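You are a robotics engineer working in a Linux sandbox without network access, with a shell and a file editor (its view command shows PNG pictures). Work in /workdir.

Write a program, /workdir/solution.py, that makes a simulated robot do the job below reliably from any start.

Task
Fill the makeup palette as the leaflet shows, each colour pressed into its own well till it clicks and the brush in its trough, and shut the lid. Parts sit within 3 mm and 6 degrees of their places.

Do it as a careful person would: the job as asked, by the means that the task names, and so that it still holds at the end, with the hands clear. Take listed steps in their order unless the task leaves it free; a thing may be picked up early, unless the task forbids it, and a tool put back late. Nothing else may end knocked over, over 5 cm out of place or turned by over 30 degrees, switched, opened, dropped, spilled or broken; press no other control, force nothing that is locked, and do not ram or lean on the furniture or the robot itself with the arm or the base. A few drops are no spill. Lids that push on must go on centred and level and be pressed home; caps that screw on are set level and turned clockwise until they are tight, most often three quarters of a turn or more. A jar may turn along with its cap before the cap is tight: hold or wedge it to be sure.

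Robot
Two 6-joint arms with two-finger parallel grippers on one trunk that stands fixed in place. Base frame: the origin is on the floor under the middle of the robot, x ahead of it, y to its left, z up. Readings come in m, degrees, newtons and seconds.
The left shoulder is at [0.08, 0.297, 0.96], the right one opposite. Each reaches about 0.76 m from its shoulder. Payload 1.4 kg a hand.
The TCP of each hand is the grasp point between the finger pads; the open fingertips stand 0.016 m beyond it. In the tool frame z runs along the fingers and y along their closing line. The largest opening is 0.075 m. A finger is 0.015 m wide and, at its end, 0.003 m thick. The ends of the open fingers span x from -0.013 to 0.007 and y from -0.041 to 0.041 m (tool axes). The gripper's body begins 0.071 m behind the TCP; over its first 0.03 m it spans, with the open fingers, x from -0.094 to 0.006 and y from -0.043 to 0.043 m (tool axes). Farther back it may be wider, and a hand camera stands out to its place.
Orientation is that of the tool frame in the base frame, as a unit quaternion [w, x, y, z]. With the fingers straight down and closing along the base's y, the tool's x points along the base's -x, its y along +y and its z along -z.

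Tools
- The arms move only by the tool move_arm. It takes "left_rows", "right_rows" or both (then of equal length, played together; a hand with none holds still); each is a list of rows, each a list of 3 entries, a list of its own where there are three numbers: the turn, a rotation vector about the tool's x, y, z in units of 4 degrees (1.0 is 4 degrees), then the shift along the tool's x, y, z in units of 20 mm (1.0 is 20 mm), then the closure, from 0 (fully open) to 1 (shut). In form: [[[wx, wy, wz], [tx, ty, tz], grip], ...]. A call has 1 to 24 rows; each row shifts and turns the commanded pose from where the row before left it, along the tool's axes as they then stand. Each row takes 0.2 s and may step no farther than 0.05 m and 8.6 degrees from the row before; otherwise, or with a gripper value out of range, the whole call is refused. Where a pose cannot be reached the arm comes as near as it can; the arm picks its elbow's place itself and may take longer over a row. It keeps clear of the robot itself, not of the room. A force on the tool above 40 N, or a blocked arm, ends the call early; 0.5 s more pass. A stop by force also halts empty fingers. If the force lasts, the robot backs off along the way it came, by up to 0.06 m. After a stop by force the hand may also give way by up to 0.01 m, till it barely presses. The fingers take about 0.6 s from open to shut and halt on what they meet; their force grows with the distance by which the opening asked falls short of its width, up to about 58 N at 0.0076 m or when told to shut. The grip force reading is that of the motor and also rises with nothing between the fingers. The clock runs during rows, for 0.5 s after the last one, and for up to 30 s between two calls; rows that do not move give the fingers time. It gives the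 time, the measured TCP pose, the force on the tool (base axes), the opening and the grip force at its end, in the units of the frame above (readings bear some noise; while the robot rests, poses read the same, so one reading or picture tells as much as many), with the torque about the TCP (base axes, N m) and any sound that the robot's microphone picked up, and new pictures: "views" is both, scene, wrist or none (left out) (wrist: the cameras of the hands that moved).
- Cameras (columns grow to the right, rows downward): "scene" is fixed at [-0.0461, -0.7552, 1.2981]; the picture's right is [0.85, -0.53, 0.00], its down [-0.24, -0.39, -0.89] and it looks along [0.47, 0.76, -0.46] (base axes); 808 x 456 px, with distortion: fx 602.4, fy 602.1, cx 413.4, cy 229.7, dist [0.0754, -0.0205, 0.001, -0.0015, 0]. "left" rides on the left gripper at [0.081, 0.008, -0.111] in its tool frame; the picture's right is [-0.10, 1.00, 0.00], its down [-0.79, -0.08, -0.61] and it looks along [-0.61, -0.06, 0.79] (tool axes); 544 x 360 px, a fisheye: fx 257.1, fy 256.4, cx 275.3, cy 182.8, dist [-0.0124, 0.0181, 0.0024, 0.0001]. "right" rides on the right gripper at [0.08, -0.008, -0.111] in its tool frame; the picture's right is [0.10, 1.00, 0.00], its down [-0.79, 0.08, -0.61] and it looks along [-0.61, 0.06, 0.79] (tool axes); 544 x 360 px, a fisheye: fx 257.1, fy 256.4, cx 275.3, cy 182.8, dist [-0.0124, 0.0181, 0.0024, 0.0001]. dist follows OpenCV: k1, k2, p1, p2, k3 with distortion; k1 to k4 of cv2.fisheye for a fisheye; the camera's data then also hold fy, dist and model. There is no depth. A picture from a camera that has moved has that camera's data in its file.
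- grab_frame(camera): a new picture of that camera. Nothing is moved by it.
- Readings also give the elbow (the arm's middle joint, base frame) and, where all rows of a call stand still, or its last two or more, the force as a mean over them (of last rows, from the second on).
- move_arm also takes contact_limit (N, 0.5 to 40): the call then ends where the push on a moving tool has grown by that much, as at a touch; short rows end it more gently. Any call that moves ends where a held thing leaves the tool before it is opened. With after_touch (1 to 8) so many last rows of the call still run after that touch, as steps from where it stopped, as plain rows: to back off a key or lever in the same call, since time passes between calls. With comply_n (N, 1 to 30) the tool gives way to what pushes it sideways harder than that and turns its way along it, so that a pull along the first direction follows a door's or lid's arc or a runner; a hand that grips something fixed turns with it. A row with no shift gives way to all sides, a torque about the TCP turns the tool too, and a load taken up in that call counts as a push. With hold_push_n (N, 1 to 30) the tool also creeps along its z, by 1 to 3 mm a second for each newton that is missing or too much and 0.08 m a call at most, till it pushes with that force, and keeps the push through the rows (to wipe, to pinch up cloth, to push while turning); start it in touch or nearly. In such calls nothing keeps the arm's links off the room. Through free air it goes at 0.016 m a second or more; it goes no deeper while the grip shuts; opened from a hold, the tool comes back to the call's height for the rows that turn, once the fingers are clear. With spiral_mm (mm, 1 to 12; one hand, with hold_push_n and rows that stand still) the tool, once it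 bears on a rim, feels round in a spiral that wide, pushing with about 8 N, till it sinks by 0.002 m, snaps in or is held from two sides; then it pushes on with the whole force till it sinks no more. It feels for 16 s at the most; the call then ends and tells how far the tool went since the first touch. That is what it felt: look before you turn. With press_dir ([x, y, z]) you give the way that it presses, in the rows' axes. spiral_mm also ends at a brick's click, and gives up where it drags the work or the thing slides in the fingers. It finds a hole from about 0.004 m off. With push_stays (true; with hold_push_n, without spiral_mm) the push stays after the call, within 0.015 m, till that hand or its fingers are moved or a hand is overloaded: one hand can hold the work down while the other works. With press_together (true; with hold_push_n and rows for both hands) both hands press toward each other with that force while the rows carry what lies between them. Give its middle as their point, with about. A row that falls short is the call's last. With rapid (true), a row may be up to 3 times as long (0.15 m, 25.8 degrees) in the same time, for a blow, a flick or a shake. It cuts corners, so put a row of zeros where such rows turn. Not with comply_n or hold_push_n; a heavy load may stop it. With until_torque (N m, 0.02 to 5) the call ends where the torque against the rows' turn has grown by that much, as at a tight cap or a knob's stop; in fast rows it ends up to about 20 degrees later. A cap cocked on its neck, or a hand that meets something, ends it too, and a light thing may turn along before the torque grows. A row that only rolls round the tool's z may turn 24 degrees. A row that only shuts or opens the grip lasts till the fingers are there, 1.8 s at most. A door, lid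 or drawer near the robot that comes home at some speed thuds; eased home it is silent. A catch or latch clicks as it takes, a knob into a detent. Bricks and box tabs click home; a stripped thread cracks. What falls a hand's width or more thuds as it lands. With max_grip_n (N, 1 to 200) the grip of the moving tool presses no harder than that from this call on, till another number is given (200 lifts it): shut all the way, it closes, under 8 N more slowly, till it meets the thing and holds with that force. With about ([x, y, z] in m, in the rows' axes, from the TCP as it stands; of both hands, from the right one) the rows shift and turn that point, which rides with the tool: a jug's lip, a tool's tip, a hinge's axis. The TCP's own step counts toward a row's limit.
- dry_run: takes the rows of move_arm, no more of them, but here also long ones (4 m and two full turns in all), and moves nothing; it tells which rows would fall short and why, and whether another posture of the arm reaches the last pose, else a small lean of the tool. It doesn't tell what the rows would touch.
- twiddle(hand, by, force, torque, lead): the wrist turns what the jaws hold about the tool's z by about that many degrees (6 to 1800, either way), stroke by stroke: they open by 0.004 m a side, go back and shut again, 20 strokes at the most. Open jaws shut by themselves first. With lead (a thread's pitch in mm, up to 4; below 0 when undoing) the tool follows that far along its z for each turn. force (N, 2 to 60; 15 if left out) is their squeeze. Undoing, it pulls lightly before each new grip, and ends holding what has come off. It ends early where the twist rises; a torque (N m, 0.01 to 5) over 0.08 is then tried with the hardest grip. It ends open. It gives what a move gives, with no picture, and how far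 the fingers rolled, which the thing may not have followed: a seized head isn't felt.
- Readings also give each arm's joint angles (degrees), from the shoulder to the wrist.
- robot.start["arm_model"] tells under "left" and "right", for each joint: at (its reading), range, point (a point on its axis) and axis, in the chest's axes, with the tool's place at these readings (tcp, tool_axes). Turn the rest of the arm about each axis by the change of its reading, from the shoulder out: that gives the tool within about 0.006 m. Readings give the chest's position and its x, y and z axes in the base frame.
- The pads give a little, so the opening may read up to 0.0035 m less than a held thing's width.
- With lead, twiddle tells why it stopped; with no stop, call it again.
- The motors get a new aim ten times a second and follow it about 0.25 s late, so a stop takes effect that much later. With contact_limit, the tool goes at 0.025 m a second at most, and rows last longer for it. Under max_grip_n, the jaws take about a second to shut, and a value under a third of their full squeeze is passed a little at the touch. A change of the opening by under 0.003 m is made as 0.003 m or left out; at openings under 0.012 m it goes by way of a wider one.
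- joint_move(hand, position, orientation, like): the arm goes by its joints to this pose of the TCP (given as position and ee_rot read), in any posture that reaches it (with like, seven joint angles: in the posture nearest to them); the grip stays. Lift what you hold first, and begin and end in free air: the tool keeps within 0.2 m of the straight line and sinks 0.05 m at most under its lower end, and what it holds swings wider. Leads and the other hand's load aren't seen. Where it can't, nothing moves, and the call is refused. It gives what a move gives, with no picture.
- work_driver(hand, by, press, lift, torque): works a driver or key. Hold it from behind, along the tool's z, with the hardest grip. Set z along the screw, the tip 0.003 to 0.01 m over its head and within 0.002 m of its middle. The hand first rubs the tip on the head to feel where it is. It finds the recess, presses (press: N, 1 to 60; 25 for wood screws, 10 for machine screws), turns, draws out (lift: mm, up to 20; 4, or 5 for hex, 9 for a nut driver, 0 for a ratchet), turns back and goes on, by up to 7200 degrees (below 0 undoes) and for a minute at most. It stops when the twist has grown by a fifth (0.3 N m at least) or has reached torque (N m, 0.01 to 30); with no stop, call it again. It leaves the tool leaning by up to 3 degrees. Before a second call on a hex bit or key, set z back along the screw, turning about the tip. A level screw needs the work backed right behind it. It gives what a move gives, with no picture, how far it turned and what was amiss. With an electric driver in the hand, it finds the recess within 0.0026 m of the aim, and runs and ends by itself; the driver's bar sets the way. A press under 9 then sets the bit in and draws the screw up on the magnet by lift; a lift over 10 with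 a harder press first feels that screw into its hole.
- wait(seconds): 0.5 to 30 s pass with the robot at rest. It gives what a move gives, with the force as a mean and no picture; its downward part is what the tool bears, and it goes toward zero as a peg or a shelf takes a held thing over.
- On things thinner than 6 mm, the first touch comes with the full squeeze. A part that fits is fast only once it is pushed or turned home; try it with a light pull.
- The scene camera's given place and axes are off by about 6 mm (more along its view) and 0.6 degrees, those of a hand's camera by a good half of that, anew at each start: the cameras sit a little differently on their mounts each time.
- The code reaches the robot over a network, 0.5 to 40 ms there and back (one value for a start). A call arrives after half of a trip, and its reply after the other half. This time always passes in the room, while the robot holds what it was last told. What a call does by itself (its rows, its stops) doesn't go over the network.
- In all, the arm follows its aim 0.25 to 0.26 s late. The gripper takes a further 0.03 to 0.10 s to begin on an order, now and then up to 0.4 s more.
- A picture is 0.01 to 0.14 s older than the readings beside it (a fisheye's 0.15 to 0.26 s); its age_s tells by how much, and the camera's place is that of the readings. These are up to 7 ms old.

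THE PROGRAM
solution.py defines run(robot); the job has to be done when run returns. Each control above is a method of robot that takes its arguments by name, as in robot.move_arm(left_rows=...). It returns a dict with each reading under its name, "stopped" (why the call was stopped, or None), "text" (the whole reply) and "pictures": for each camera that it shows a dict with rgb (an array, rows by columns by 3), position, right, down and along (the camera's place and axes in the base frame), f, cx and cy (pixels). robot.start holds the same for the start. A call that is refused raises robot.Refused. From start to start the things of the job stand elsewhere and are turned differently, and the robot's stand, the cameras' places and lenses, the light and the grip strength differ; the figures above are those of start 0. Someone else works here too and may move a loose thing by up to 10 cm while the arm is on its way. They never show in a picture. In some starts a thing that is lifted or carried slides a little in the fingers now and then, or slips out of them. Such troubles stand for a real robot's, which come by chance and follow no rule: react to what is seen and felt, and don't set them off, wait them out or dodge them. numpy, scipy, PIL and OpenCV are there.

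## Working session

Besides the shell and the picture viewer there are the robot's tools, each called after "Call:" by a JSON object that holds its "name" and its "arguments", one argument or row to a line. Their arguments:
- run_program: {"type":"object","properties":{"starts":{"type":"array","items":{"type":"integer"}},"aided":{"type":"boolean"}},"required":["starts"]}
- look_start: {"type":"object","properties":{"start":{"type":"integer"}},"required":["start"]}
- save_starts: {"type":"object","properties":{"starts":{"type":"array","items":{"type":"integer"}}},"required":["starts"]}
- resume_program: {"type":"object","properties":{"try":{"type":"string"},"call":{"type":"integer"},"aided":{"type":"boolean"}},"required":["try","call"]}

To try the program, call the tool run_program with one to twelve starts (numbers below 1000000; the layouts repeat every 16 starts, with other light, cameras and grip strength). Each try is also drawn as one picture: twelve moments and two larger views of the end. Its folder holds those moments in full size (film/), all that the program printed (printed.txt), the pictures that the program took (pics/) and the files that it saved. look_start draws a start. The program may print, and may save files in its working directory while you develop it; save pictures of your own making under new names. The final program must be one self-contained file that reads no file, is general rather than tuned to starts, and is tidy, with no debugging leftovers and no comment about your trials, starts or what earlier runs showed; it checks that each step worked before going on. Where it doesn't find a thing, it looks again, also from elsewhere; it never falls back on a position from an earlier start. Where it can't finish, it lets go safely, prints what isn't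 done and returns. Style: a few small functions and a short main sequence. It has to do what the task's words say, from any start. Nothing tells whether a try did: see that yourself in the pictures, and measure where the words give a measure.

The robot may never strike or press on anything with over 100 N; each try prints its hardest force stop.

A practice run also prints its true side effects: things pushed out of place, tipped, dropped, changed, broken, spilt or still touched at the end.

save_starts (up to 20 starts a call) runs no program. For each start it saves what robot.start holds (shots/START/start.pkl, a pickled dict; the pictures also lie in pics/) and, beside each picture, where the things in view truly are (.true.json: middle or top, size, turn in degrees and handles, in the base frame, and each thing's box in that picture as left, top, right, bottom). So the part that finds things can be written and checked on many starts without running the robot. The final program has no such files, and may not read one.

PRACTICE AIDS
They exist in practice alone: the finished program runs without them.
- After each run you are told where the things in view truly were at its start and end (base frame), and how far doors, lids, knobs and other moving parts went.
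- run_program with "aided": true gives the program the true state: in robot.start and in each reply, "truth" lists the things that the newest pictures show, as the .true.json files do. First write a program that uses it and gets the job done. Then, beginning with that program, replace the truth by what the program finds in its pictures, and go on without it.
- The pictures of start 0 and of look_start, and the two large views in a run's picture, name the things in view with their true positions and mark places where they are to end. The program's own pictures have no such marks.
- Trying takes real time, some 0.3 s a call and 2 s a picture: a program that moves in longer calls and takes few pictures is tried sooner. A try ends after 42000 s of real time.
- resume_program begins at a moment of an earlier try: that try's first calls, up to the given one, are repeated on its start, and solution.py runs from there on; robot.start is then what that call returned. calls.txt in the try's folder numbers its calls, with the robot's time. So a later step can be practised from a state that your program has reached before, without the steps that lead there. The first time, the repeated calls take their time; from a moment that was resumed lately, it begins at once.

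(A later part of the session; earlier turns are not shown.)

View /workdir/v/ov0.png

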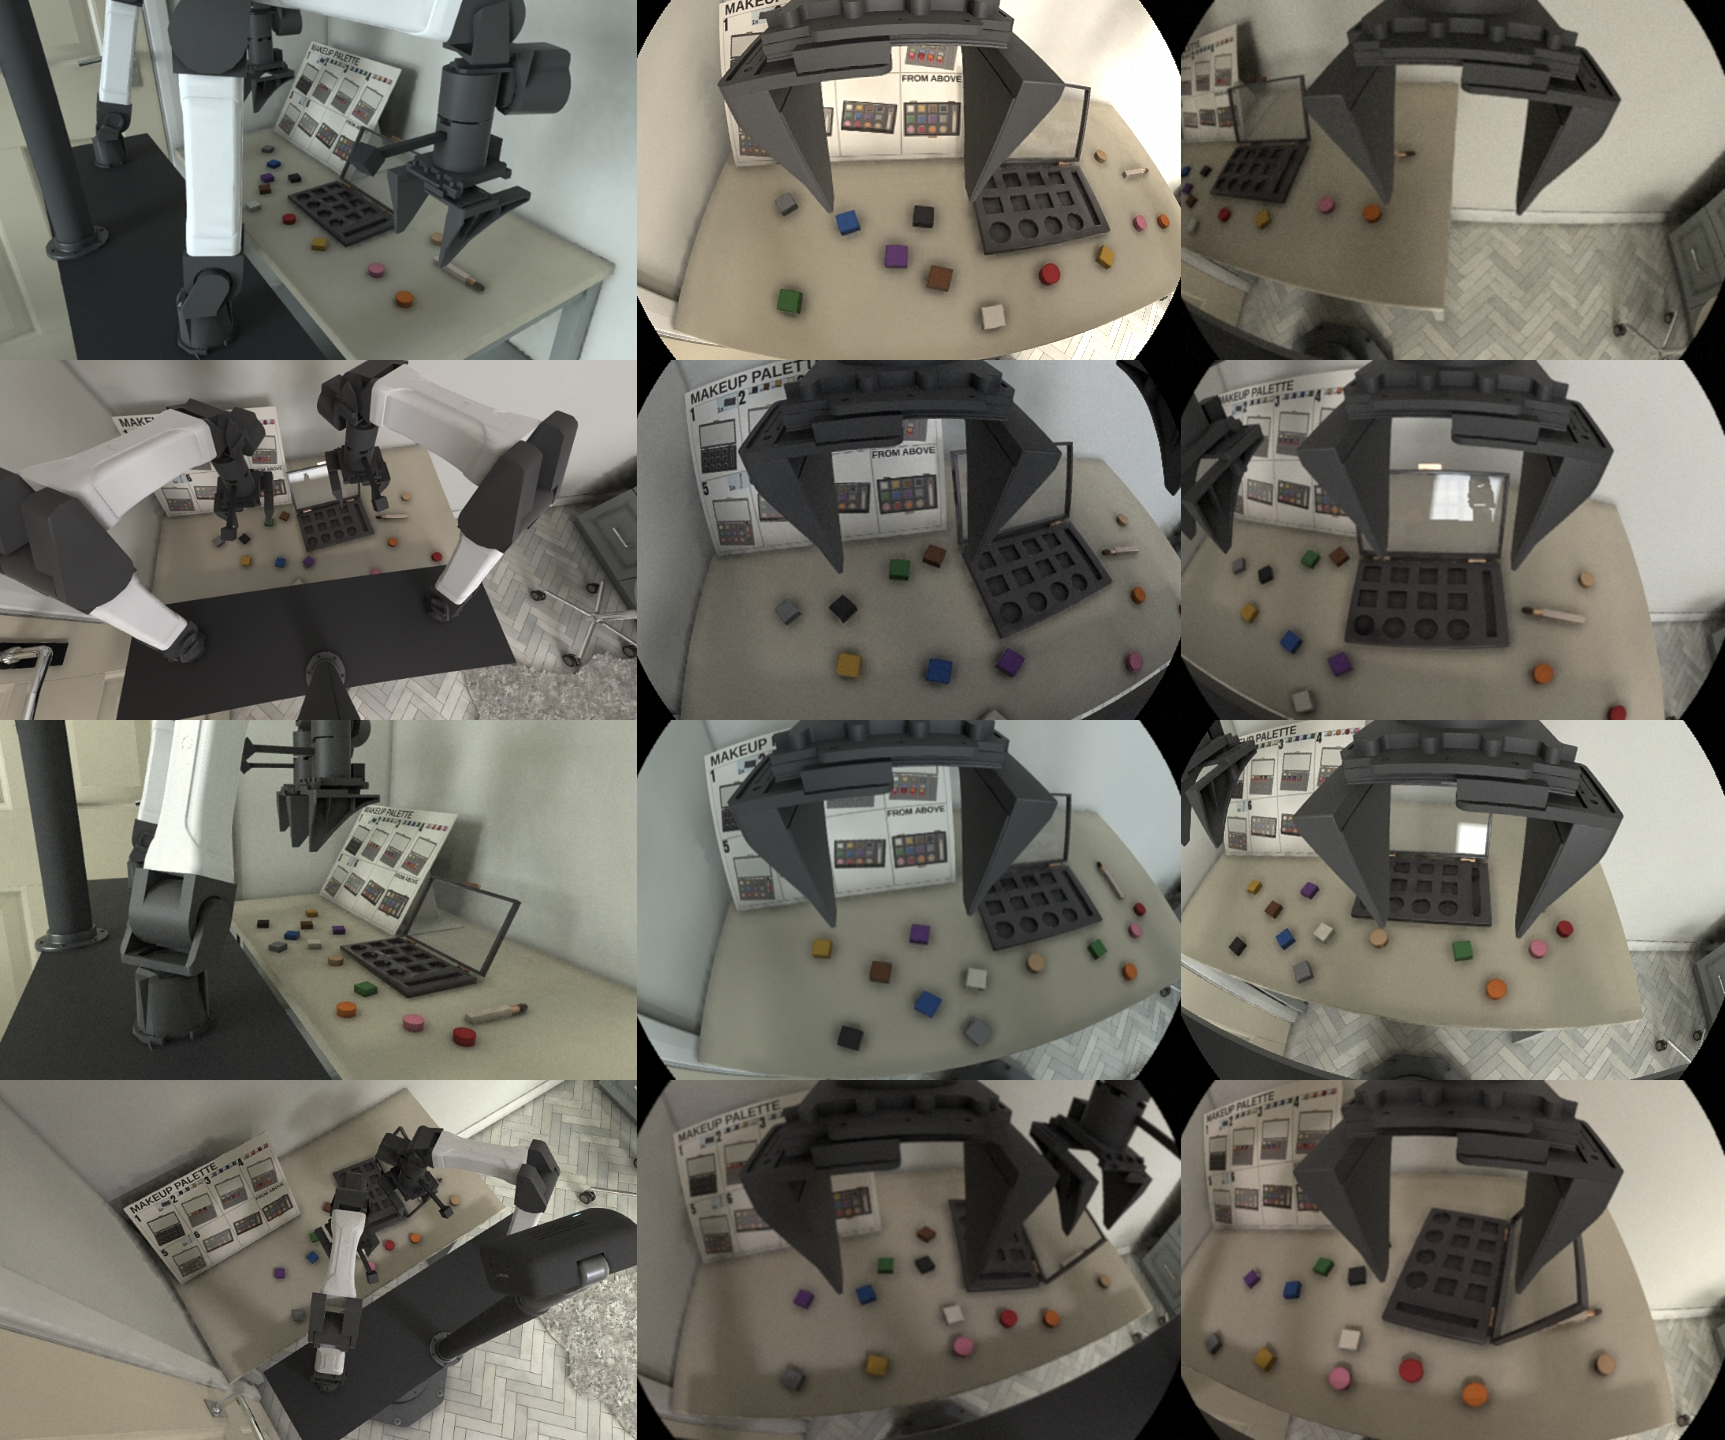

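View /workdir/v/ov1.png

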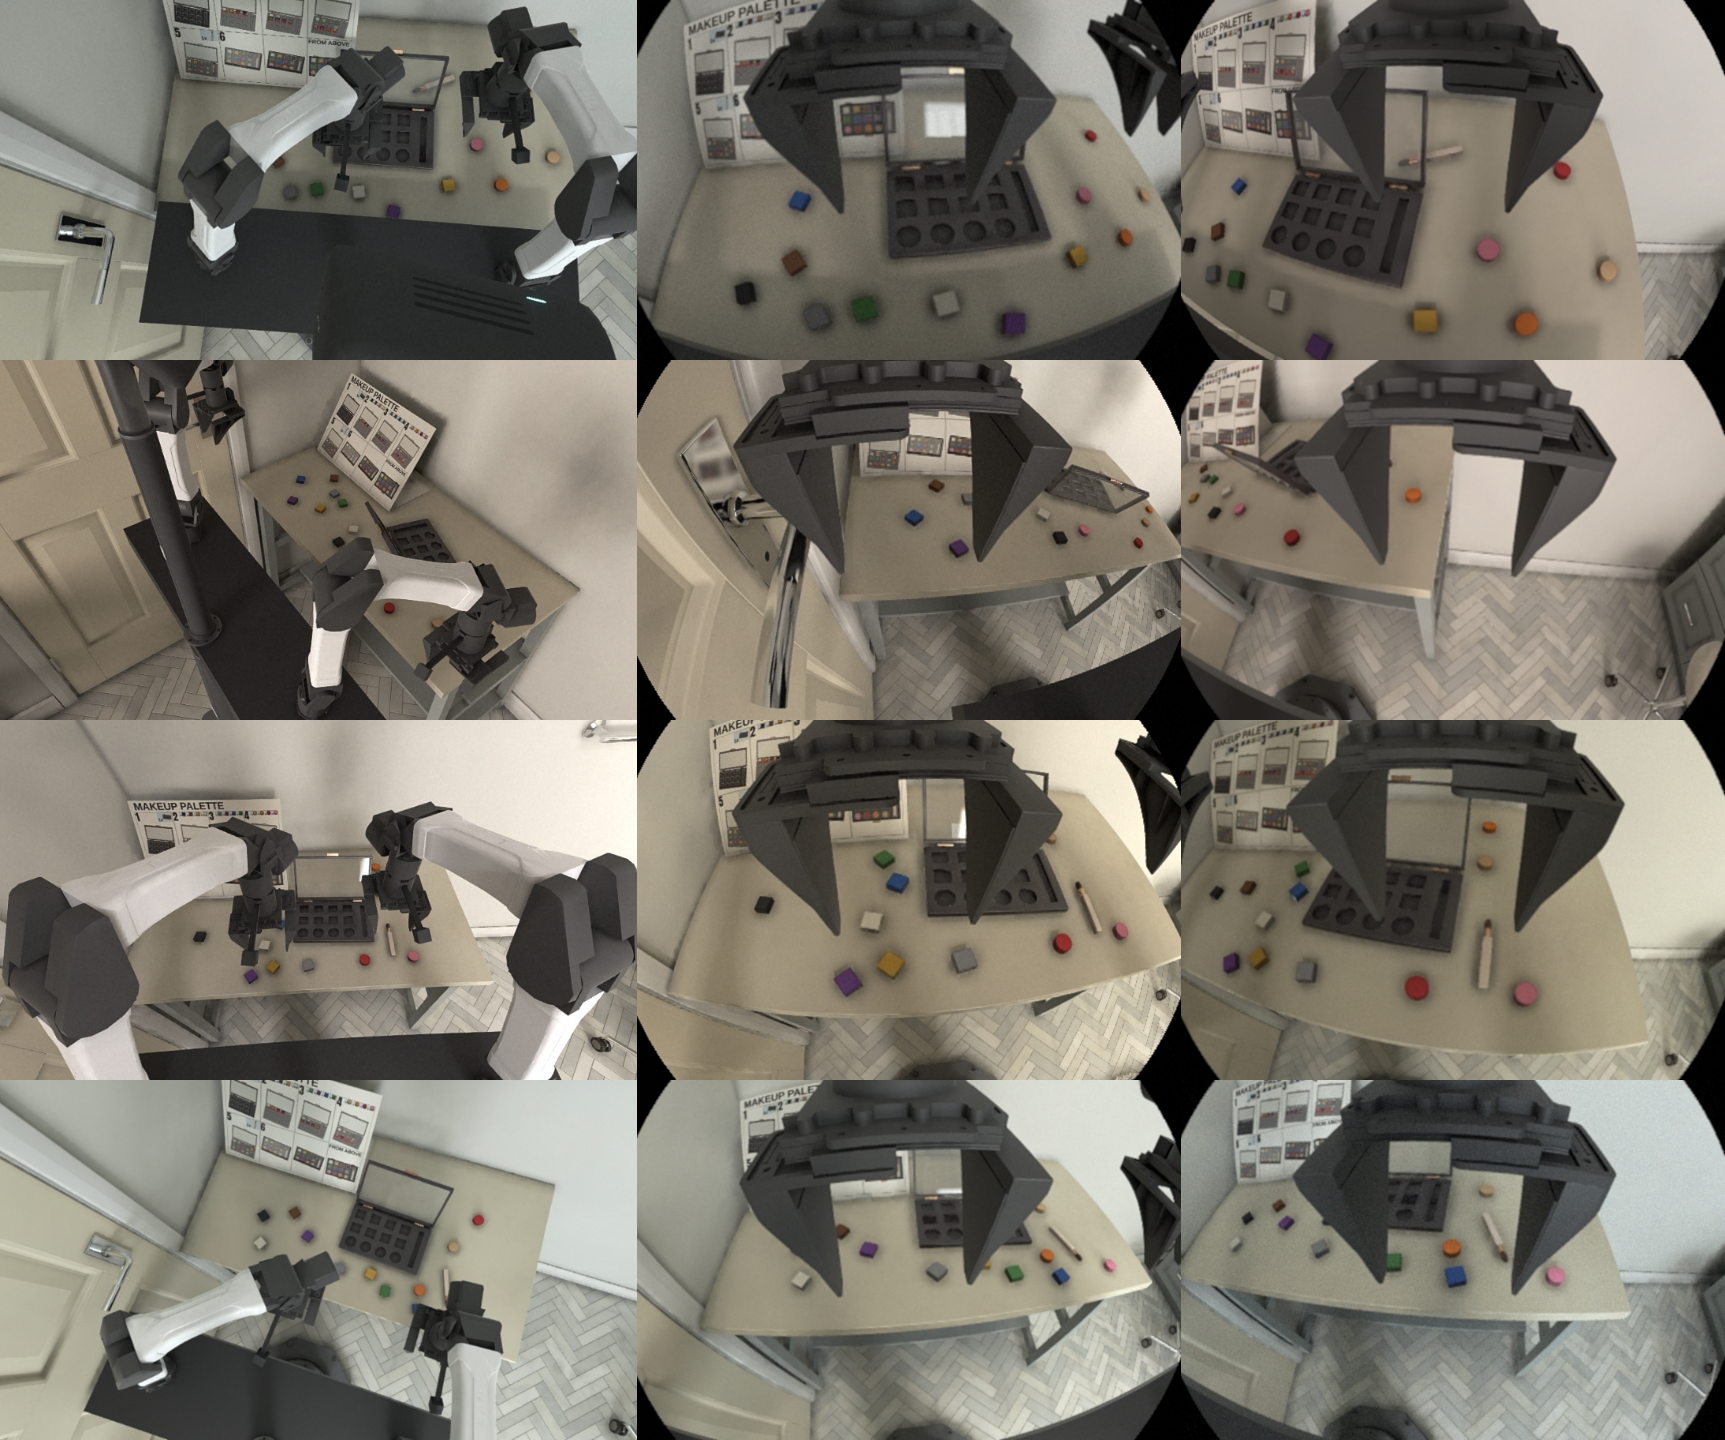

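View /workdir/v/ov2.png

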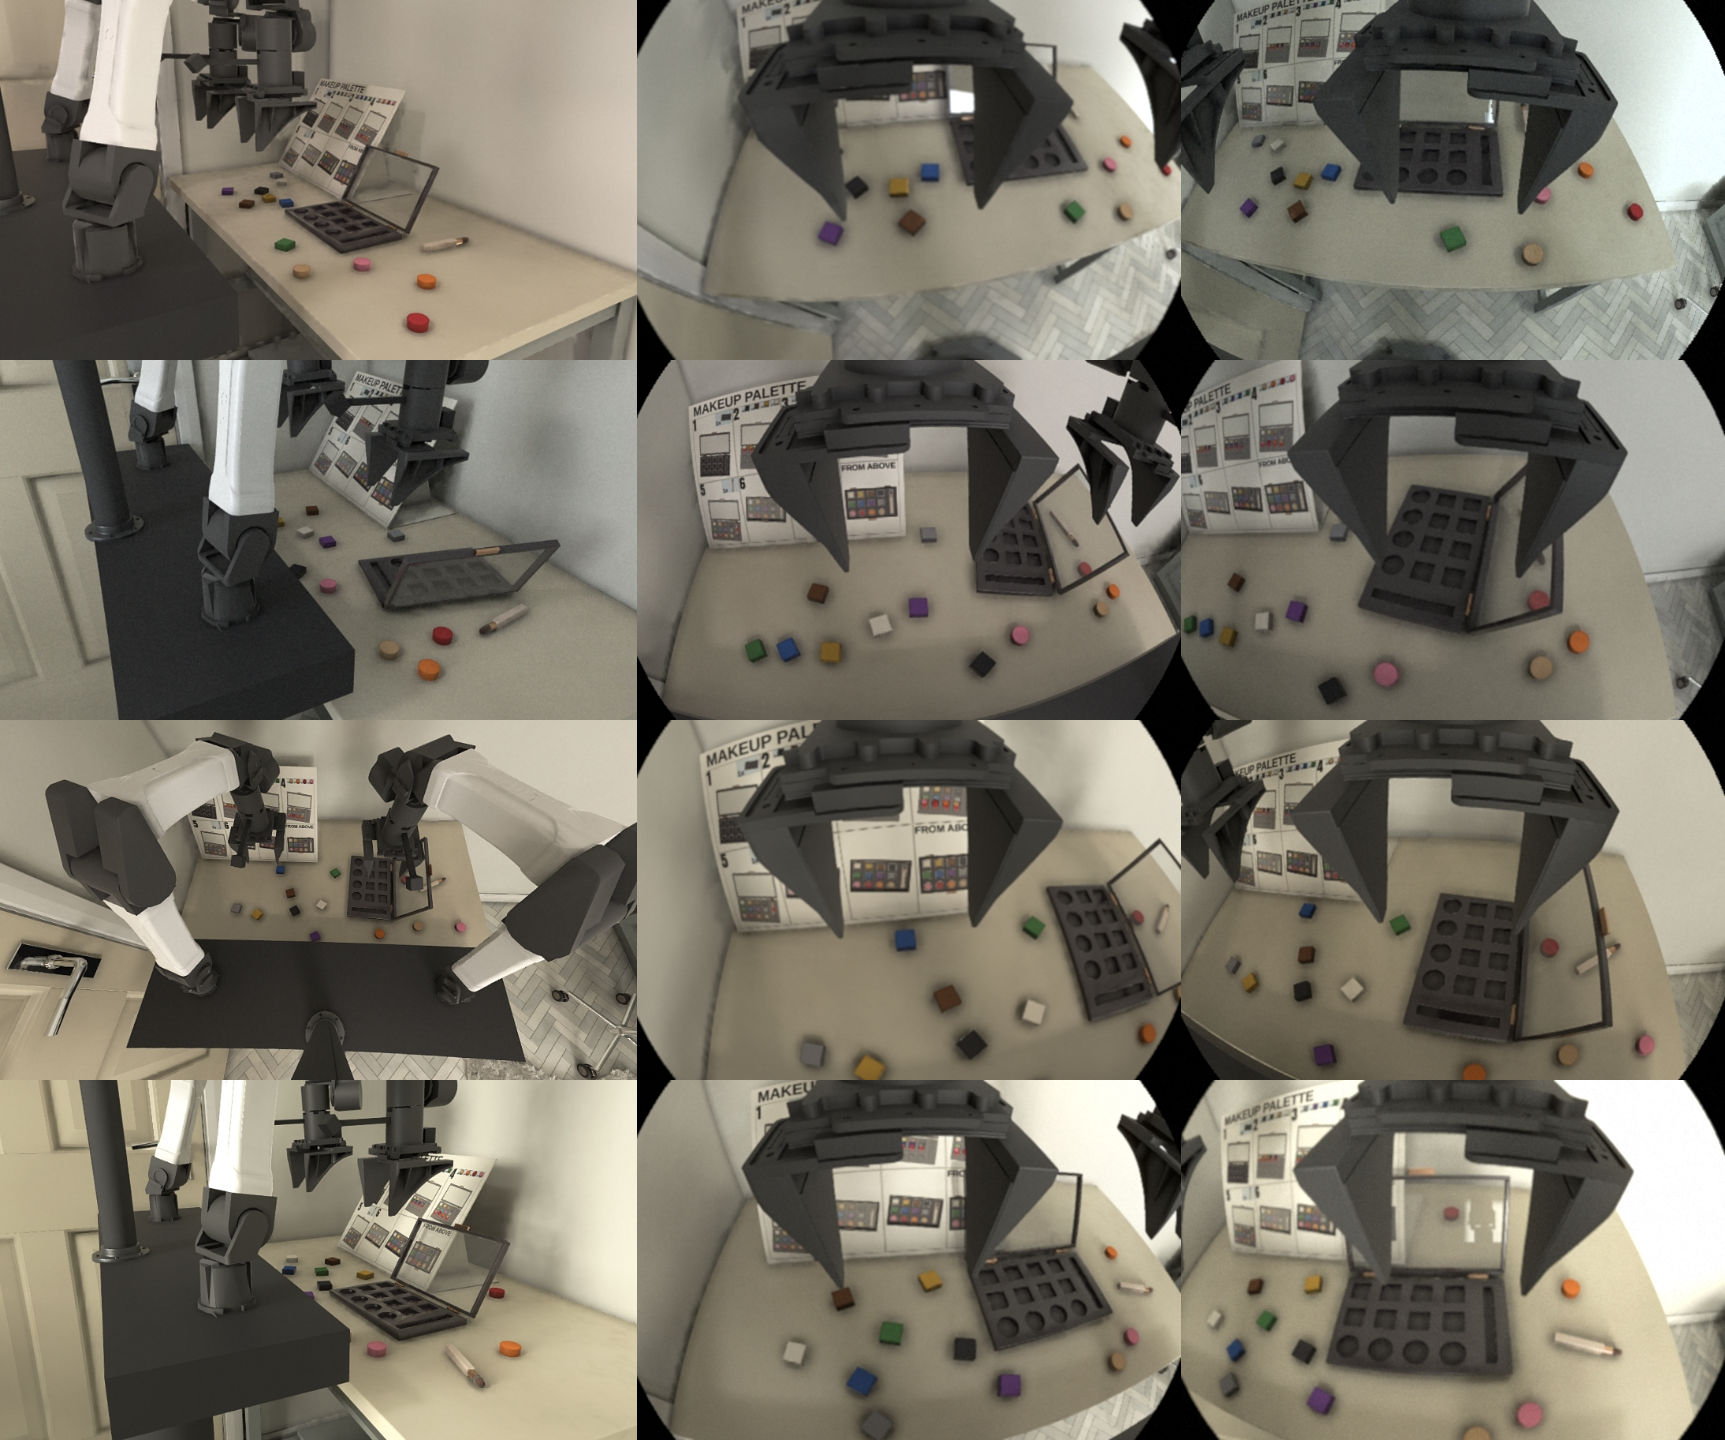

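View /workdir/v/ov3.png

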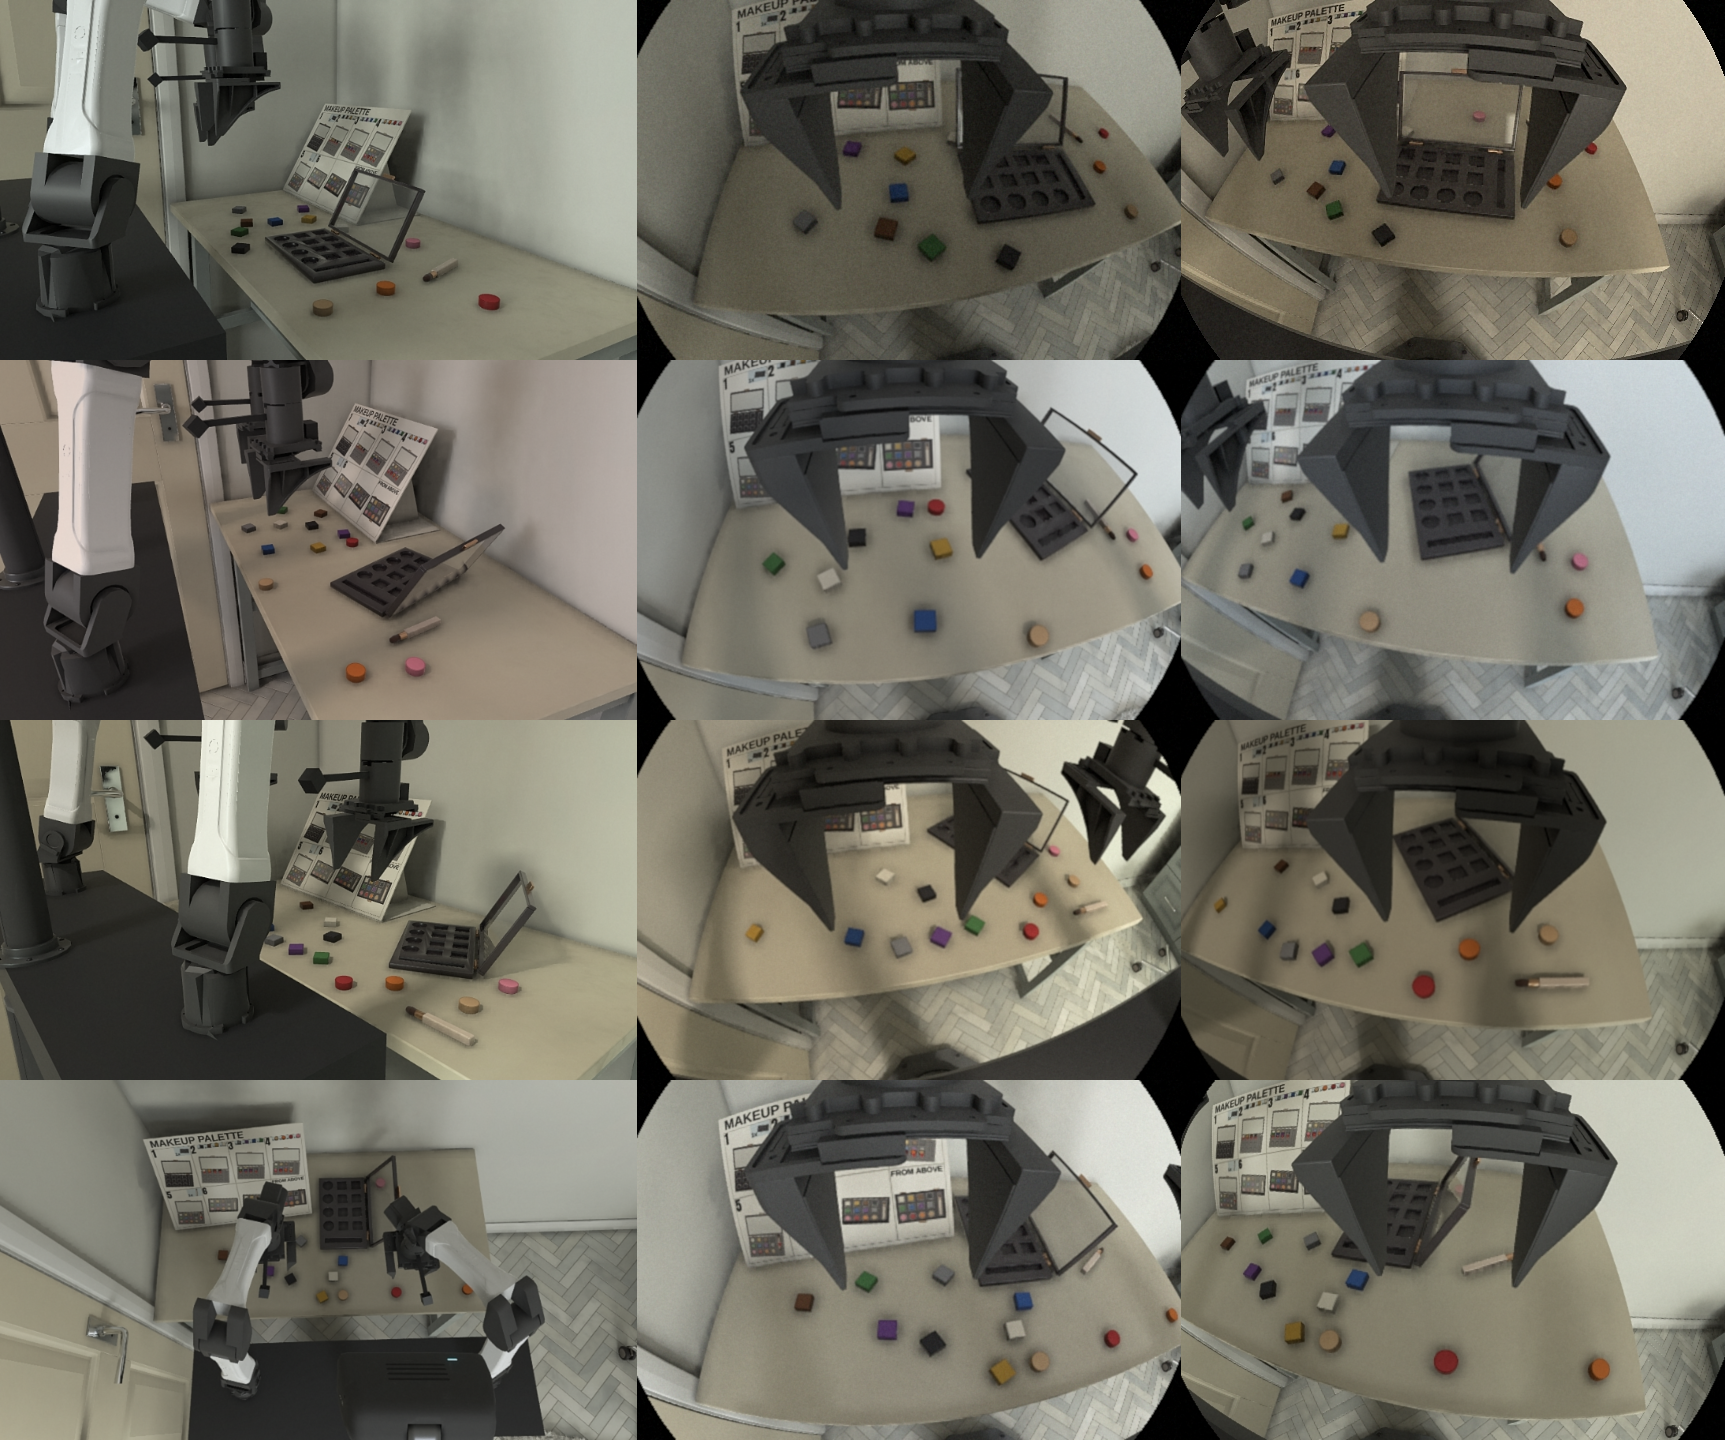

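Call:
{"name": "look_start", "arguments": {
  "start": 7
}}

```text
t: 0.0
left_position: [0.2711, 0.0422, 0.9972]
left_ee_rot: [0.005, 0.003, 1.0, 0.0]
left_contact_force: [0.4, 0.4, 0.1]
left_torque: [-0.02, -0.01, 0.03]
left_opening: 0.075
left_grasp_force: 0.1
left_joint angles: [45.5, 20.0, 0.0, 76.9, 82.7, 90.5, 45.2]
left_elbow: [0.1369, 0.2211, 1.2081]
right_position: [0.2816, -0.2758, 0.9551]
right_ee_rot: [0.002, 0.0, 1.0, 0.004]
right_contact_force: [0.1, 0.0, 0.1]
right_torque: [0.02, 0.01, 0.06]
right_opening: 0.075
right_grasp_force: 0.0
right_joint angles: [5.0, -1.1, 0.0, 111.3, 69.5, 89.5, 4.9]
right_elbow: [0.0752, -0.2991, 1.224]
chest position: [-0.0, 0.0001, 0.96]
chest axes: [[1.0, -0.0004, 0.0], [0.0004, 1.0, 0.0], [0.0, 0.0, 1.0]]
pictures: runs/002_start7/pics/000_scene.png, runs/002_start7/pics/000_right.png, runs/002_start7/pics/000_left.png
```

```bash
cd /workdir
python3 - <<'E'
import pickle, numpy as np
for s in (0,5):
    d=pickle.load(open(f'/workdir/shots/{s}/start.pkl','rb'))
    print(d['arm_model']['left']['range'], d['arm_model']['left']['point'])
for s in range(16):
    d=pickle.load(open(f'/workdir/shots/{s}/start.pkl','rb'))
    p=d['pictures']
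    print(s,[(c,p[c]['rgb'].shape[:2],p[c]['f'],p[c]['cx'],p[c]['cy'],p[c]['model']) for c in p], d['arm_model']['left']['point'][0], d['arm_model']['right']['point'][0])
E
```

```text
[[-148.0, 173.0], [-88.0, 118.0], [0.0, 0.0], [2.0, 175.0], [-88.0, 88.0], [2.0, 178.0], [-118.0, 118.0]] [[0.06, 0.3, -0.0409], [0.0798, 0.2969, 0.0], [0.0798, 0.2969, 0.0], [0.1545, 0.2853, 0.2529], [0.4032, 0.2467, 0.2358], [0.4424, 0.2407, 0.1619], [0.4034, 0.2464, 0.1265]]
[[-148.0, 173.0], [-88.0, 118.0], [0.0, 0.0], [2.0, 175.0], [-88.0, 88.0], [2.0, 178.0], [-118.0, 118.0]] [[0.06, 0.3, -0.0409], [0.0756, 0.3125, 0.0], [0.0756, 0.3125, 0.0], [0.0923, 0.326, 0.2631], [0.2862, 0.4822, 0.3036], [0.3168, 0.5069, 0.2295], [0.2857, 0.4824, 0.1943]]
0 [('scene', (456, 808), 602.4, 413.4, 229.7, 'radial'), ('right', (360, 544), 257.1, 275.3, 182.8, 'fisheye'), ('left', (360, 544), 257.1, 275.3, 182.8, 'fisheye')] [0.06, 0.3, -0.0409] [0.06, -0.3, -0.0409]
1 [('scene', (456, 808), 298.2, 413.4, 229.7, 'radial'), ('right', (360, 544), 257.1, 275.3, 182.8, 'fisheye'), ('left', (360, 544), 257.1, 275.3, 182.8, 'fisheye')] [0.06, 0.3, -0.0409] [0.06, -0.3, -0.0409]
2 [('scene', (456, 808), 602.4, 413.4, 229.7, 'radial'), ('right', (360, 544), 257.1, 275.3, 182.8, 'fisheye'), ('left', (360, 544), 257.1, 275.3, 182.8, 'fisheye')] [0.06, 0.3, -0.0409] [0.06, -0.3, -0.0409]
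3 [('scene', (456, 808), 602.4, 413.4, 229.7, 'radial'), ('right', (360, 544), 257.1, 275.3, 182.8, 'fisheye'), ('left', (360, 544), 257.1, 275.3, 182.8, 'fisheye')] [0.06, 0.3, -0.0409] [0.06, -0.3, -0.0409]
4 [('scene', (456, 808), 593.9, 413.4, 229.7, 'radial'), ('right', (360, 544), 257.1, 275.3, 182.8, 'fisheye'), ('left', (360, 544), 257.1, 275.3, 182.8, 'fisheye')] [0.06, 0.3, -0.0409] [0.06, -0.3, -0.0409]
5 [('scene', (456, 808), 602.4, 413.4, 229.7, 'radial'), ('right', (360, 544), 257.1, 275.3, 182.8, 'fisheye'), ('left', (360, 544), 257.1, 275.3, 182.8, 'fisheye')] [0.06, 0.3, -0.0409] [0.06, -0.3, -0.0409]
6 [('scene', (456, 808), 355.7, 413.4, 229.7, 'radial'), ('right', (360, 544), 257.1, 275.3, 182.8, 'fisheye'), ('left', (360, 544), 257.1, 275.3, 182.8, 'fisheye')] [0.06, 0.3, -0.0409] [0.06, -0.3, -0.0409]
7 [('scene', (456, 808), 480.2, 413.4, 229.7, 'radial'), ('right', (360, 544), 257.1, 275.3, 182.8, 'fisheye'), ('left', (360, 544), 257.1, 275.3, 182.8, 'fisheye')] [0.06, 0.3, -0.0409] [0.06, -0.3, -0.0409]
8 [('scene', (456, 808), 602.4, 413.4, 229.7, 'radial'), ('right', (360, 544), 257.1, 275.3, 182.8, 'fisheye'), ('left', (360, 544), 257.1, 275.3, 182.8, 'fisheye')] [0.06, 0.3, -0.0409] [0.06, -0.3, -0.0409]
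9 [('scene', (456, 808), 602.4, 413.4, 229.7, 'radial'), ('right', (360, 544), 257.1, 275.3, 182.8, 'fisheye'), ('left', (360, 544), 257.1, 275.3, 182.8, 'fisheye')] [0.06, 0.3, -0.0409] [0.06, -0.3, -0.0409]
10 [('scene', (456, 808), 293.6, 413.4, 229.7, 'radial'), ('right', (360, 544), 257.1, 275.3, 182.8, 'fisheye'), ('left', (360, 544), 257.1, 275.3, 182.8, 'fisheye')] [0.06, 0.3, -0.0409] [0.06, -0.3, -0.0409]
11 [('scene', (456, 808), 602.4, 413.4, 229.7, 'radial'), ('right', (360, 544), 257.1, 275.3, 182.8, 'fisheye'), ('left', (360, 544), 257.1, 275.3, 182.8, 'fisheye')] [0.06, 0.3, -0.0409] [0.06, -0.3, -0.0409]
12 [('scene', (456, 808), 602.4, 413.4, 229.7, 'radial'), ('right', (360, 544), 257.1, 275.3, 182.8, 'fisheye'), ('left', (360, 544), 257.1, 275.3, 182.8, 'fisheye')] [0.06, 0.3, -0.0409] [0.06, -0.3, -0.0409]
13 [('scene', (456, 808), 556.0, 413.4, 229.7, 'radial'), ('right', (360, 544), 257.1, 275.3, 182.8, 'fisheye'), ('left', (360, 544), 257.1, 275.3, 182.8, 'fisheye')] [0.06, 0.3, -0.0409] [0.06, -0.3, -0.0409]
14 [('scene', (456, 808), 597.2, 413.4, 229.7, 'radial'), ('right', (360, 544), 257.1, 275.3, 182.8, 'fisheye'), ('left', (360, 544), 257.1, 275.3, 182.8, 'fisheye')] [0.06, 0.3, -0.0409] [0.06, -0.3, -0.0409]
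15 [('scene', (456, 808), 602.4, 413.4, 229.7, 'radial'), ('right', (360, 544), 257.1, 275.3, 182.8, 'fisheye'), ('left', (360, 544), 257.1, 275.3, 182.8, 'fisheye')] [0.06, 0.3, -0.0409] [0.06, -0.3, -0.0409]
```

View /workdir/runs/002_start7/pics/000_scene.png

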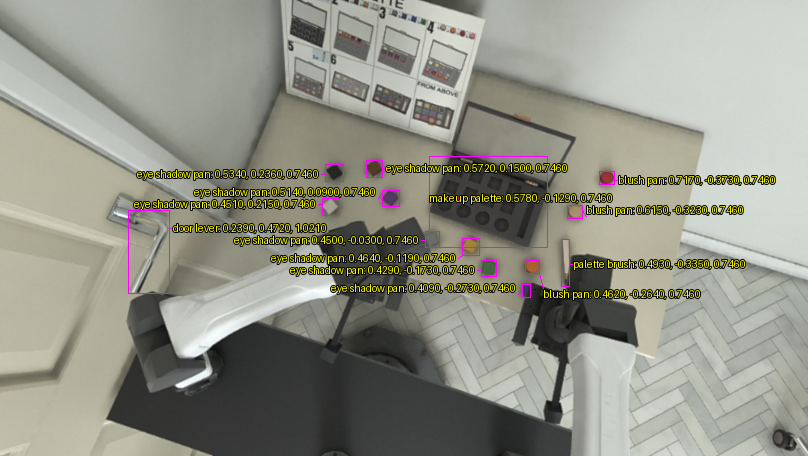

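```bash
cd /workdir; cat > kin.py <<'E'
import pickle, numpy as np
from scipy.spatial.transform import Rotation as Rot
d=pickle.load(open('/workdir/shots/0/start.pkl','rb'))
for h in ('left','right'):
    m=d['arm_model'][h]
    P=np.array(m['point']);A=np.array(m['axis']);at=np.array(m['at'])
    # undo to q=[0,0,0,90,90,90,0]
    def fk(q):
        R=np.eye(3);t=np.zeros(3);pts=[];ax=[]
        for i in range(7):
            pts.append(R@P[i]+t);ax.append(R@A[i])
            if i==2: continue
            r=Rot.from_rotvec(A[i]/np.linalg.norm(A[i])*np.radians(q[i]-at[i])).as_matrix()
            t=t+R@(P[i]-r@P[i]);R=R@r
        return np.array(pts),np.array(ax),R@np.array(m['tcp'])+t,R@np.array(m['tool_axes']).T
    np.set_printoptions(precision=4,suppress=True)
    for q in ([0,0,0,90,90,90,0],[0,90,0,2,88,90,0]):
        print(h,q);[print(x) for x in fk(q)]
E
python3 kin.py | head -50
cat > solution.py <<'E'
import numpy as np, pickle
from scipy.spatial.transform import Rotation as Rot

def quat_R(q): return Rot.from_quat([q[1],q[2],q[3],q[0]]).as_matrix()
DOWN=np.diag([-1.,1,-1])
def tool_R(yaw,tilt=0):
    return Rot.from_euler('z',yaw,degrees=True).as_matrix()@Rot.from_euler('y',-tilt,degrees=True).as_matrix()@DOWN
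class Arm:
    def __init__(s,robot,h):
        s.r=robot;s.h=h;s.p=np.array(robot.start[h+'_position']);s.R=quat_R(robot.start[h+'_ee_rot']);s.g=0
    def go(s,p,R,g=None,step=0.03,**kw):
        if g is not None: s.g=g
        p=np.array(p,float)
        rv=Rot.from_matrix(s.R.T@R).as_rotvec()
        n=int(max(1,np.ceil(np.linalg.norm(p-s.p)/step),np.ceil(np.degrees(np.linalg.norm(rv))/7)))
        rows=[];Rk=s.R
        for k in range(n):
            rows.append([(np.degrees(rv)/n/4).tolist(),(Rk.T@(p-s.p)/n/0.02).tolist(),s.g])
            Rk=Rk@Rot.from_rotvec(rv/n).as_matrix()
        out=s.r.move_arm(**{s.h+'_rows':rows},**kw)
        s.p=p;s.R=R
        mp=np.array(out[s.h+'_position']);mR=quat_R(out[s.h+'_ee_rot'])
        print(s.h,'cmd',p.round(4),'err mm',((mp-p)*1000).round(1),'rot',np.degrees(Rot.from_matrix(mR@R.T).as_rotvec()).round(2),'F',out[s.h+'_contact_force'],out['stopped'],out['t'])
        return out
def run(robot):
    L=Arm(robot,'left');Rr=Arm(robot,'right')
    o=L.go([0.42,0.25,0.93],tool_R(0,0),views='wrist');print(o['text']);print(o.keys());print(o['truth'][:2])
    o=L.go([0.52,0.25,0.93],tool_R(0,10),views='wrist')
    o=L.go([0.52,0.20,0.85],tool_R(0,20),views='wrist')
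    o=L.go([0.52,0.34,0.90],tool_R(0,35),views='wrist')
    o=L.go([0.36,0.34,0.95],tool_R(0,0),views='wrist')
    o=Rr.go([0.36,-0.2,0.95],tool_R(0,0),views='wrist')
    o=Rr.go([0.40,-0.05,0.88],tool_R(0,0),views='wrist')
    o=Rr.go([0.44,-0.03,0.81],tool_R(0,0),views='both')
    for i in range(3):
        o=Rr.go([0.44,-0.03,0.81],tool_R(0,0))
    for i in range(5):
        o=Rr.go([0.44,-0.03-0.001*(i+1),0.81],tool_R(0,0))
    for i in range(5):
        o=Rr.go([0.44-0.001*(i+1),-0.035,0.81],tool_R(0,0))
    o=Rr.go([0.44,-0.03,0.81],tool_R(0,0),g=0.63,views='both')
    o=Rr.go([0.44,-0.03,0.81],tool_R(0,0),g=1,views='both')
    print(robot.dry_run(right_rows=[[[0,0,0],[-10,0,0],0]])['text'])
E
```

```text
left [0, 0, 0, 90, 90, 90, 0]
[[ 0.06    0.3    -0.0409]
 [ 0.08    0.3    -0.    ]
 [ 0.08    0.3    -0.    ]
 [ 0.08    0.3     0.264 ]
 [ 0.325   0.3     0.324 ]
 [ 0.3645  0.3     0.25  ]
 [ 0.325   0.3     0.2147]]
[[ 0.      0.     -1.    ]
 [-0.      1.      0.    ]
 [ 0.      0.      0.    ]
 [-0.      1.      0.    ]
 [-0.      1.     -0.    ]
 [ 1.      0.      0.0002]
 [-0.0002  0.      1.    ]]
[0.281  0.3    0.0837]
[[-1.     -0.0001  0.0002]
 [-0.0001  1.     -0.    ]
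 [-0.0001 -0.     -1.    ]]
left [0, 90, 0, 2, 88, 90, 0]
[[ 0.06    0.3    -0.0409]
 [ 0.08    0.3    -0.    ]
 [ 0.08    0.3    -0.    ]
 [ 0.344   0.3     0.    ]
 [ 0.5909  0.3     0.0515]
 [ 0.6305  0.3    -0.0225]
 [ 0.591   0.3    -0.0578]]
[[ 0.      0.     -1.    ]
 [-0.      1.      0.    ]
 [ 0.      0.      0.    ]
 [-0.      1.     -0.    ]
 [-0.      1.      0.    ]
 [ 1.      0.      0.0002]
 [-0.0002  0.      1.    ]]
[ 0.547   0.3    -0.1888]
[[-1.     -0.0001  0.0002]
 [-0.0001  1.     -0.    ]
 [-0.0001 -0.     -1.    ]]
right [0, 0, 0, 90, 90, 90, 0]
[[ 0.06   -0.3    -0.0409]
 [ 0.08   -0.3     0.    ]
 [ 0.08   -0.3     0.    ]
 [ 0.0801 -0.3     0.264 ]
 [ 0.325  -0.3     0.324 ]
 [ 0.3646 -0.3     0.25  ]
 [ 0.325  -0.3     0.2147]]
[[ 0.      0.      1.    ]
 [ 0.0001  1.      0.    ]
 [ 0.      0.      0.    ]
 [ 0.0001  1.      0.    ]
```

Call:
{"name": "run_program", "arguments": {
  "starts": [0],
  "aided": true
}}

```text
start 0: the program ran to its end; ended at 24 s after 24 calls; force stops 0; side effects: none; picture: runs/003_start0/film.png
truly, at the start (base frame, m): makeup palette middle [0.466, 0.014, 0.746], turned -89.0 degrees; palette brush middle [0.523, -0.289, 0.746], turned -85.0 degrees; eye shadow pan middle [0.306, 0.136, 0.746], turned 91.0 degrees; eye shadow pan middle [0.356, -0.075, 0.746], turned -134.0 degrees; eye shadow pan middle [0.364, 0.197, 0.746], turned 163.0 degrees; eye shadow pan middle [0.454, 0.21, 0.746], turned 171.0 degrees; eye shadow pan middle [0.332, 0.384, 0.746], turned 87.0 degrees; eye shadow pan middle [0.447, 0.315, 0.746], turned 110.0 degrees; eye shadow pan middle [0.396, 0.249, 0.746], turned -3.0 degrees; eye shadow pan middle [0.478, 0.415, 0.746], turned 37.0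 degrees; blush pan middle [0.401, -0.203, 0.746], turned -2.0 degrees; blush pan middle [0.349, 0.042, 0.746], turned -143.0 degrees; blush pan middle [0.394, -0.29, 0.746], turned -48.0 degrees; blush pan middle [0.569, -0.188, 0.746], turned -78.0 degrees; palette leaflet middle [0.66, 0.339, 0.873], turned -89.0 degrees; palette lid middle [0.585, 0.017, 0.814], turned to 118.0 degrees (shut 0.0, open 118.0)
truly, at the end (base frame, m): makeup palette middle [0.466, 0.014, 0.746], turned -89.0 degrees; palette brush middle [0.523, -0.289, 0.746], turned -85.0 degrees; eye shadow pan middle [0.306, 0.136, 0.746], turned 91.0 degrees; eye shadow pan middle [0.356, -0.075, 0.746], turned -134.0 degrees; eye shadow pan middle [0.364, 0.197, 0.746], turned 163.0 degrees; eye shadow pan middle [0.454, 0.21, 0.746], turned 171.0 degrees; eye shadow pan middle [0.332, 0.384, 0.746], turned 87.0 degrees; eye shadow pan middle [0.447, 0.315, 0.746], turned 110.0 degrees; eye shadow pan middle [0.396, 0.249, 0.746], turned -3.0 degrees; eye shadow pan middle [0.478, 0.415, 0.746], turned 37.0 degrees; blush pan middle [0.401, -0.203, 0.746], turned -2.0 degrees; blush pan middle [0.349, 0.042, 0.746], turned -143.0 degrees; blush pan middle [0.394, -0.29, 0.746], turned -48.0 degrees; blush pan middle [0.569, -0.188, 0.746], turned -78.0 degrees; palette lid middle [0.585, 0.017, 0.814], turned to 118.0 degrees (shut 0.0, open 118.0); palette leaflet middle [0.66, 0.339, 0.873], turned -89.0 degrees
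truly, parts that move: palette lid turns from 0 (shut) to 118 (open) degrees: 118 at the start, 118 to 118 on the way, 118 at the end; door lever turns from 0 (shut) to 40 (open) degrees: -0 at the start, -0 to -0 on the way, -0 at the end
.52 0.25 0.93] err mm [-2.1 -2.4  4.5] rot [-0.59 -0.33  0.18] F [-12.8, 0.3, -3.9] None 2.5
left cmd [0.52 0.2  0.85] err mm [ 0.   0.9 -5.2] rot [-0.17  0.77 -0.38] F [5.2, 0.0, 0.7] None 3.9
left cmd [0.52 0.34 0.9 ] err mm [ 0.6 -0.6 -4.3] rot [-0.06  0.7   0.58] F [5.5, 0.4, -0.3] None 5.4
left cmd [0.36 0.34 0.95] err mm [-0.9 -3.2 -5.1] rot [-0.57  0.46  0.34] F [4.3, 0.7, -0.3] None 7.2
right cmd [ 0.36 -0.2   0.95] err mm [-4.  -1.4  0.6] rot [0.   0.46 0.23] F [-3.6, -1.9, 0.3] None 9.3
right cmd [ 0.4  -0.05  0.88] err mm [-0.2  0.5  1.3] rot [0.46 0.11 0.23] F [-8.7, -6.8, -1.9] None 11.1
right cmd [ 0.44 -0.03  0.81] err mm [-4.5  2.3  5.4] rot [0.34 0.34 0.11] F [-1.2, -1.3, -0.2] None 12.2
right cmd [ 0.44 -0.03  0.81] err mm [-3.1  2.5  5. ] rot [0.34 0.23 0.  ] F [-3.9, -2.2, 1.0] None 13.0
right cmd [ 0.44 -0.03  0.81] err mm [-3.1  2.5  5. ] rot [0.34 0.23 0.  ] F [-3.9, -1.6, 1.2] None 13.7
right cmd [ 0.44 -0.03  0.81] err mm [-3.1  2.4  5. ] rot [0.34 0.23 0.  ] F [-3.8, -2.5, -0.1] None 14.5
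right cmd [ 0.44  -0.031  0.81 ] err mm [-2.9  3.2  4.9] rot [0.34 0.23 0.  ] F [-3.4, -1.2, 0.4] None 15.2
right cmd [ 0.44  -0.032  0.81 ] err mm [-2.6  3.9  5. ] rot [ 0.34  0.23 -0.11] F [-1.6, 0.3, 0.8] None 15.9
right cmd [ 0.44  -0.033  0.81 ] err mm [-1.4  4.4  4.8] rot [ 0.46  0.   -0.11] F [1.2, 1.3, 1.0] None 16.7
right cmd [ 0.44  -0.034  0.81 ] err mm [-1.8  5.2  3.6] rot [ 0.34  0.11 -0.11] F [1.7, 1.4, 1.6] None 17.4
right cmd [ 0.44  -0.035  0.81 ] err mm [-1.6  4.7  3.1] rot [ 0.34  0.11 -0.23] F [2.8, 2.9, 1.2] None 18.2
right cmd [ 0.439 -0.035  0.81 ] err mm [-2.8  3.7 -0.9] rot [ 0.23  0.46 -0.23] F [4.0, 2.3, -0.5] None 18.9
right cmd [ 0.438 -0.035  0.81 ] err mm [-2.4  2.9 -1.5] rot [ 0.11  0.57 -0.23] F [4.1, 2.7, 1.4] None 19.7
right cmd [ 0.437 -0.035  0.81 ] err mm [-2.6  2.2 -3.3] rot [ 0.    0.8  -0.23] F [4.6, 3.2, 0.6] None 20.4
right cmd [ 0.436 -0.035  0.81 ] err mm [-2.5  1.9 -4.5] rot [-0.11  1.03 -0.23] F [6.2, 4.5, 0.3] None 21.1
right cmd [ 0.435 -0.035  0.81 ] err mm [-3.2  1.8 -6.8] rot [-0.34  1.15 -0.11] F [2.5, 3.1, 0.3] None 21.9
right cmd [ 0.44 -0.03  0.81] err mm [0.2 1.5 4.9] rot [ 0.57 -0.23 -0.23] F [-6.2, -3.5, -0.3] None 23.1
right cmd [ 0.44 -0.03  0.81] err mm [0.6 1.9 4.8] rot [ 0.69 -0.46 -0.23] F [-0.3, 0.4, 0.2] None 24.1
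right hand would fall short: row 1 (row 1: joint 4 at its end (1 is at the shoulder); short by 0.17 m and 0.0 degrees; no clear posture reaches the last pose from here)
```

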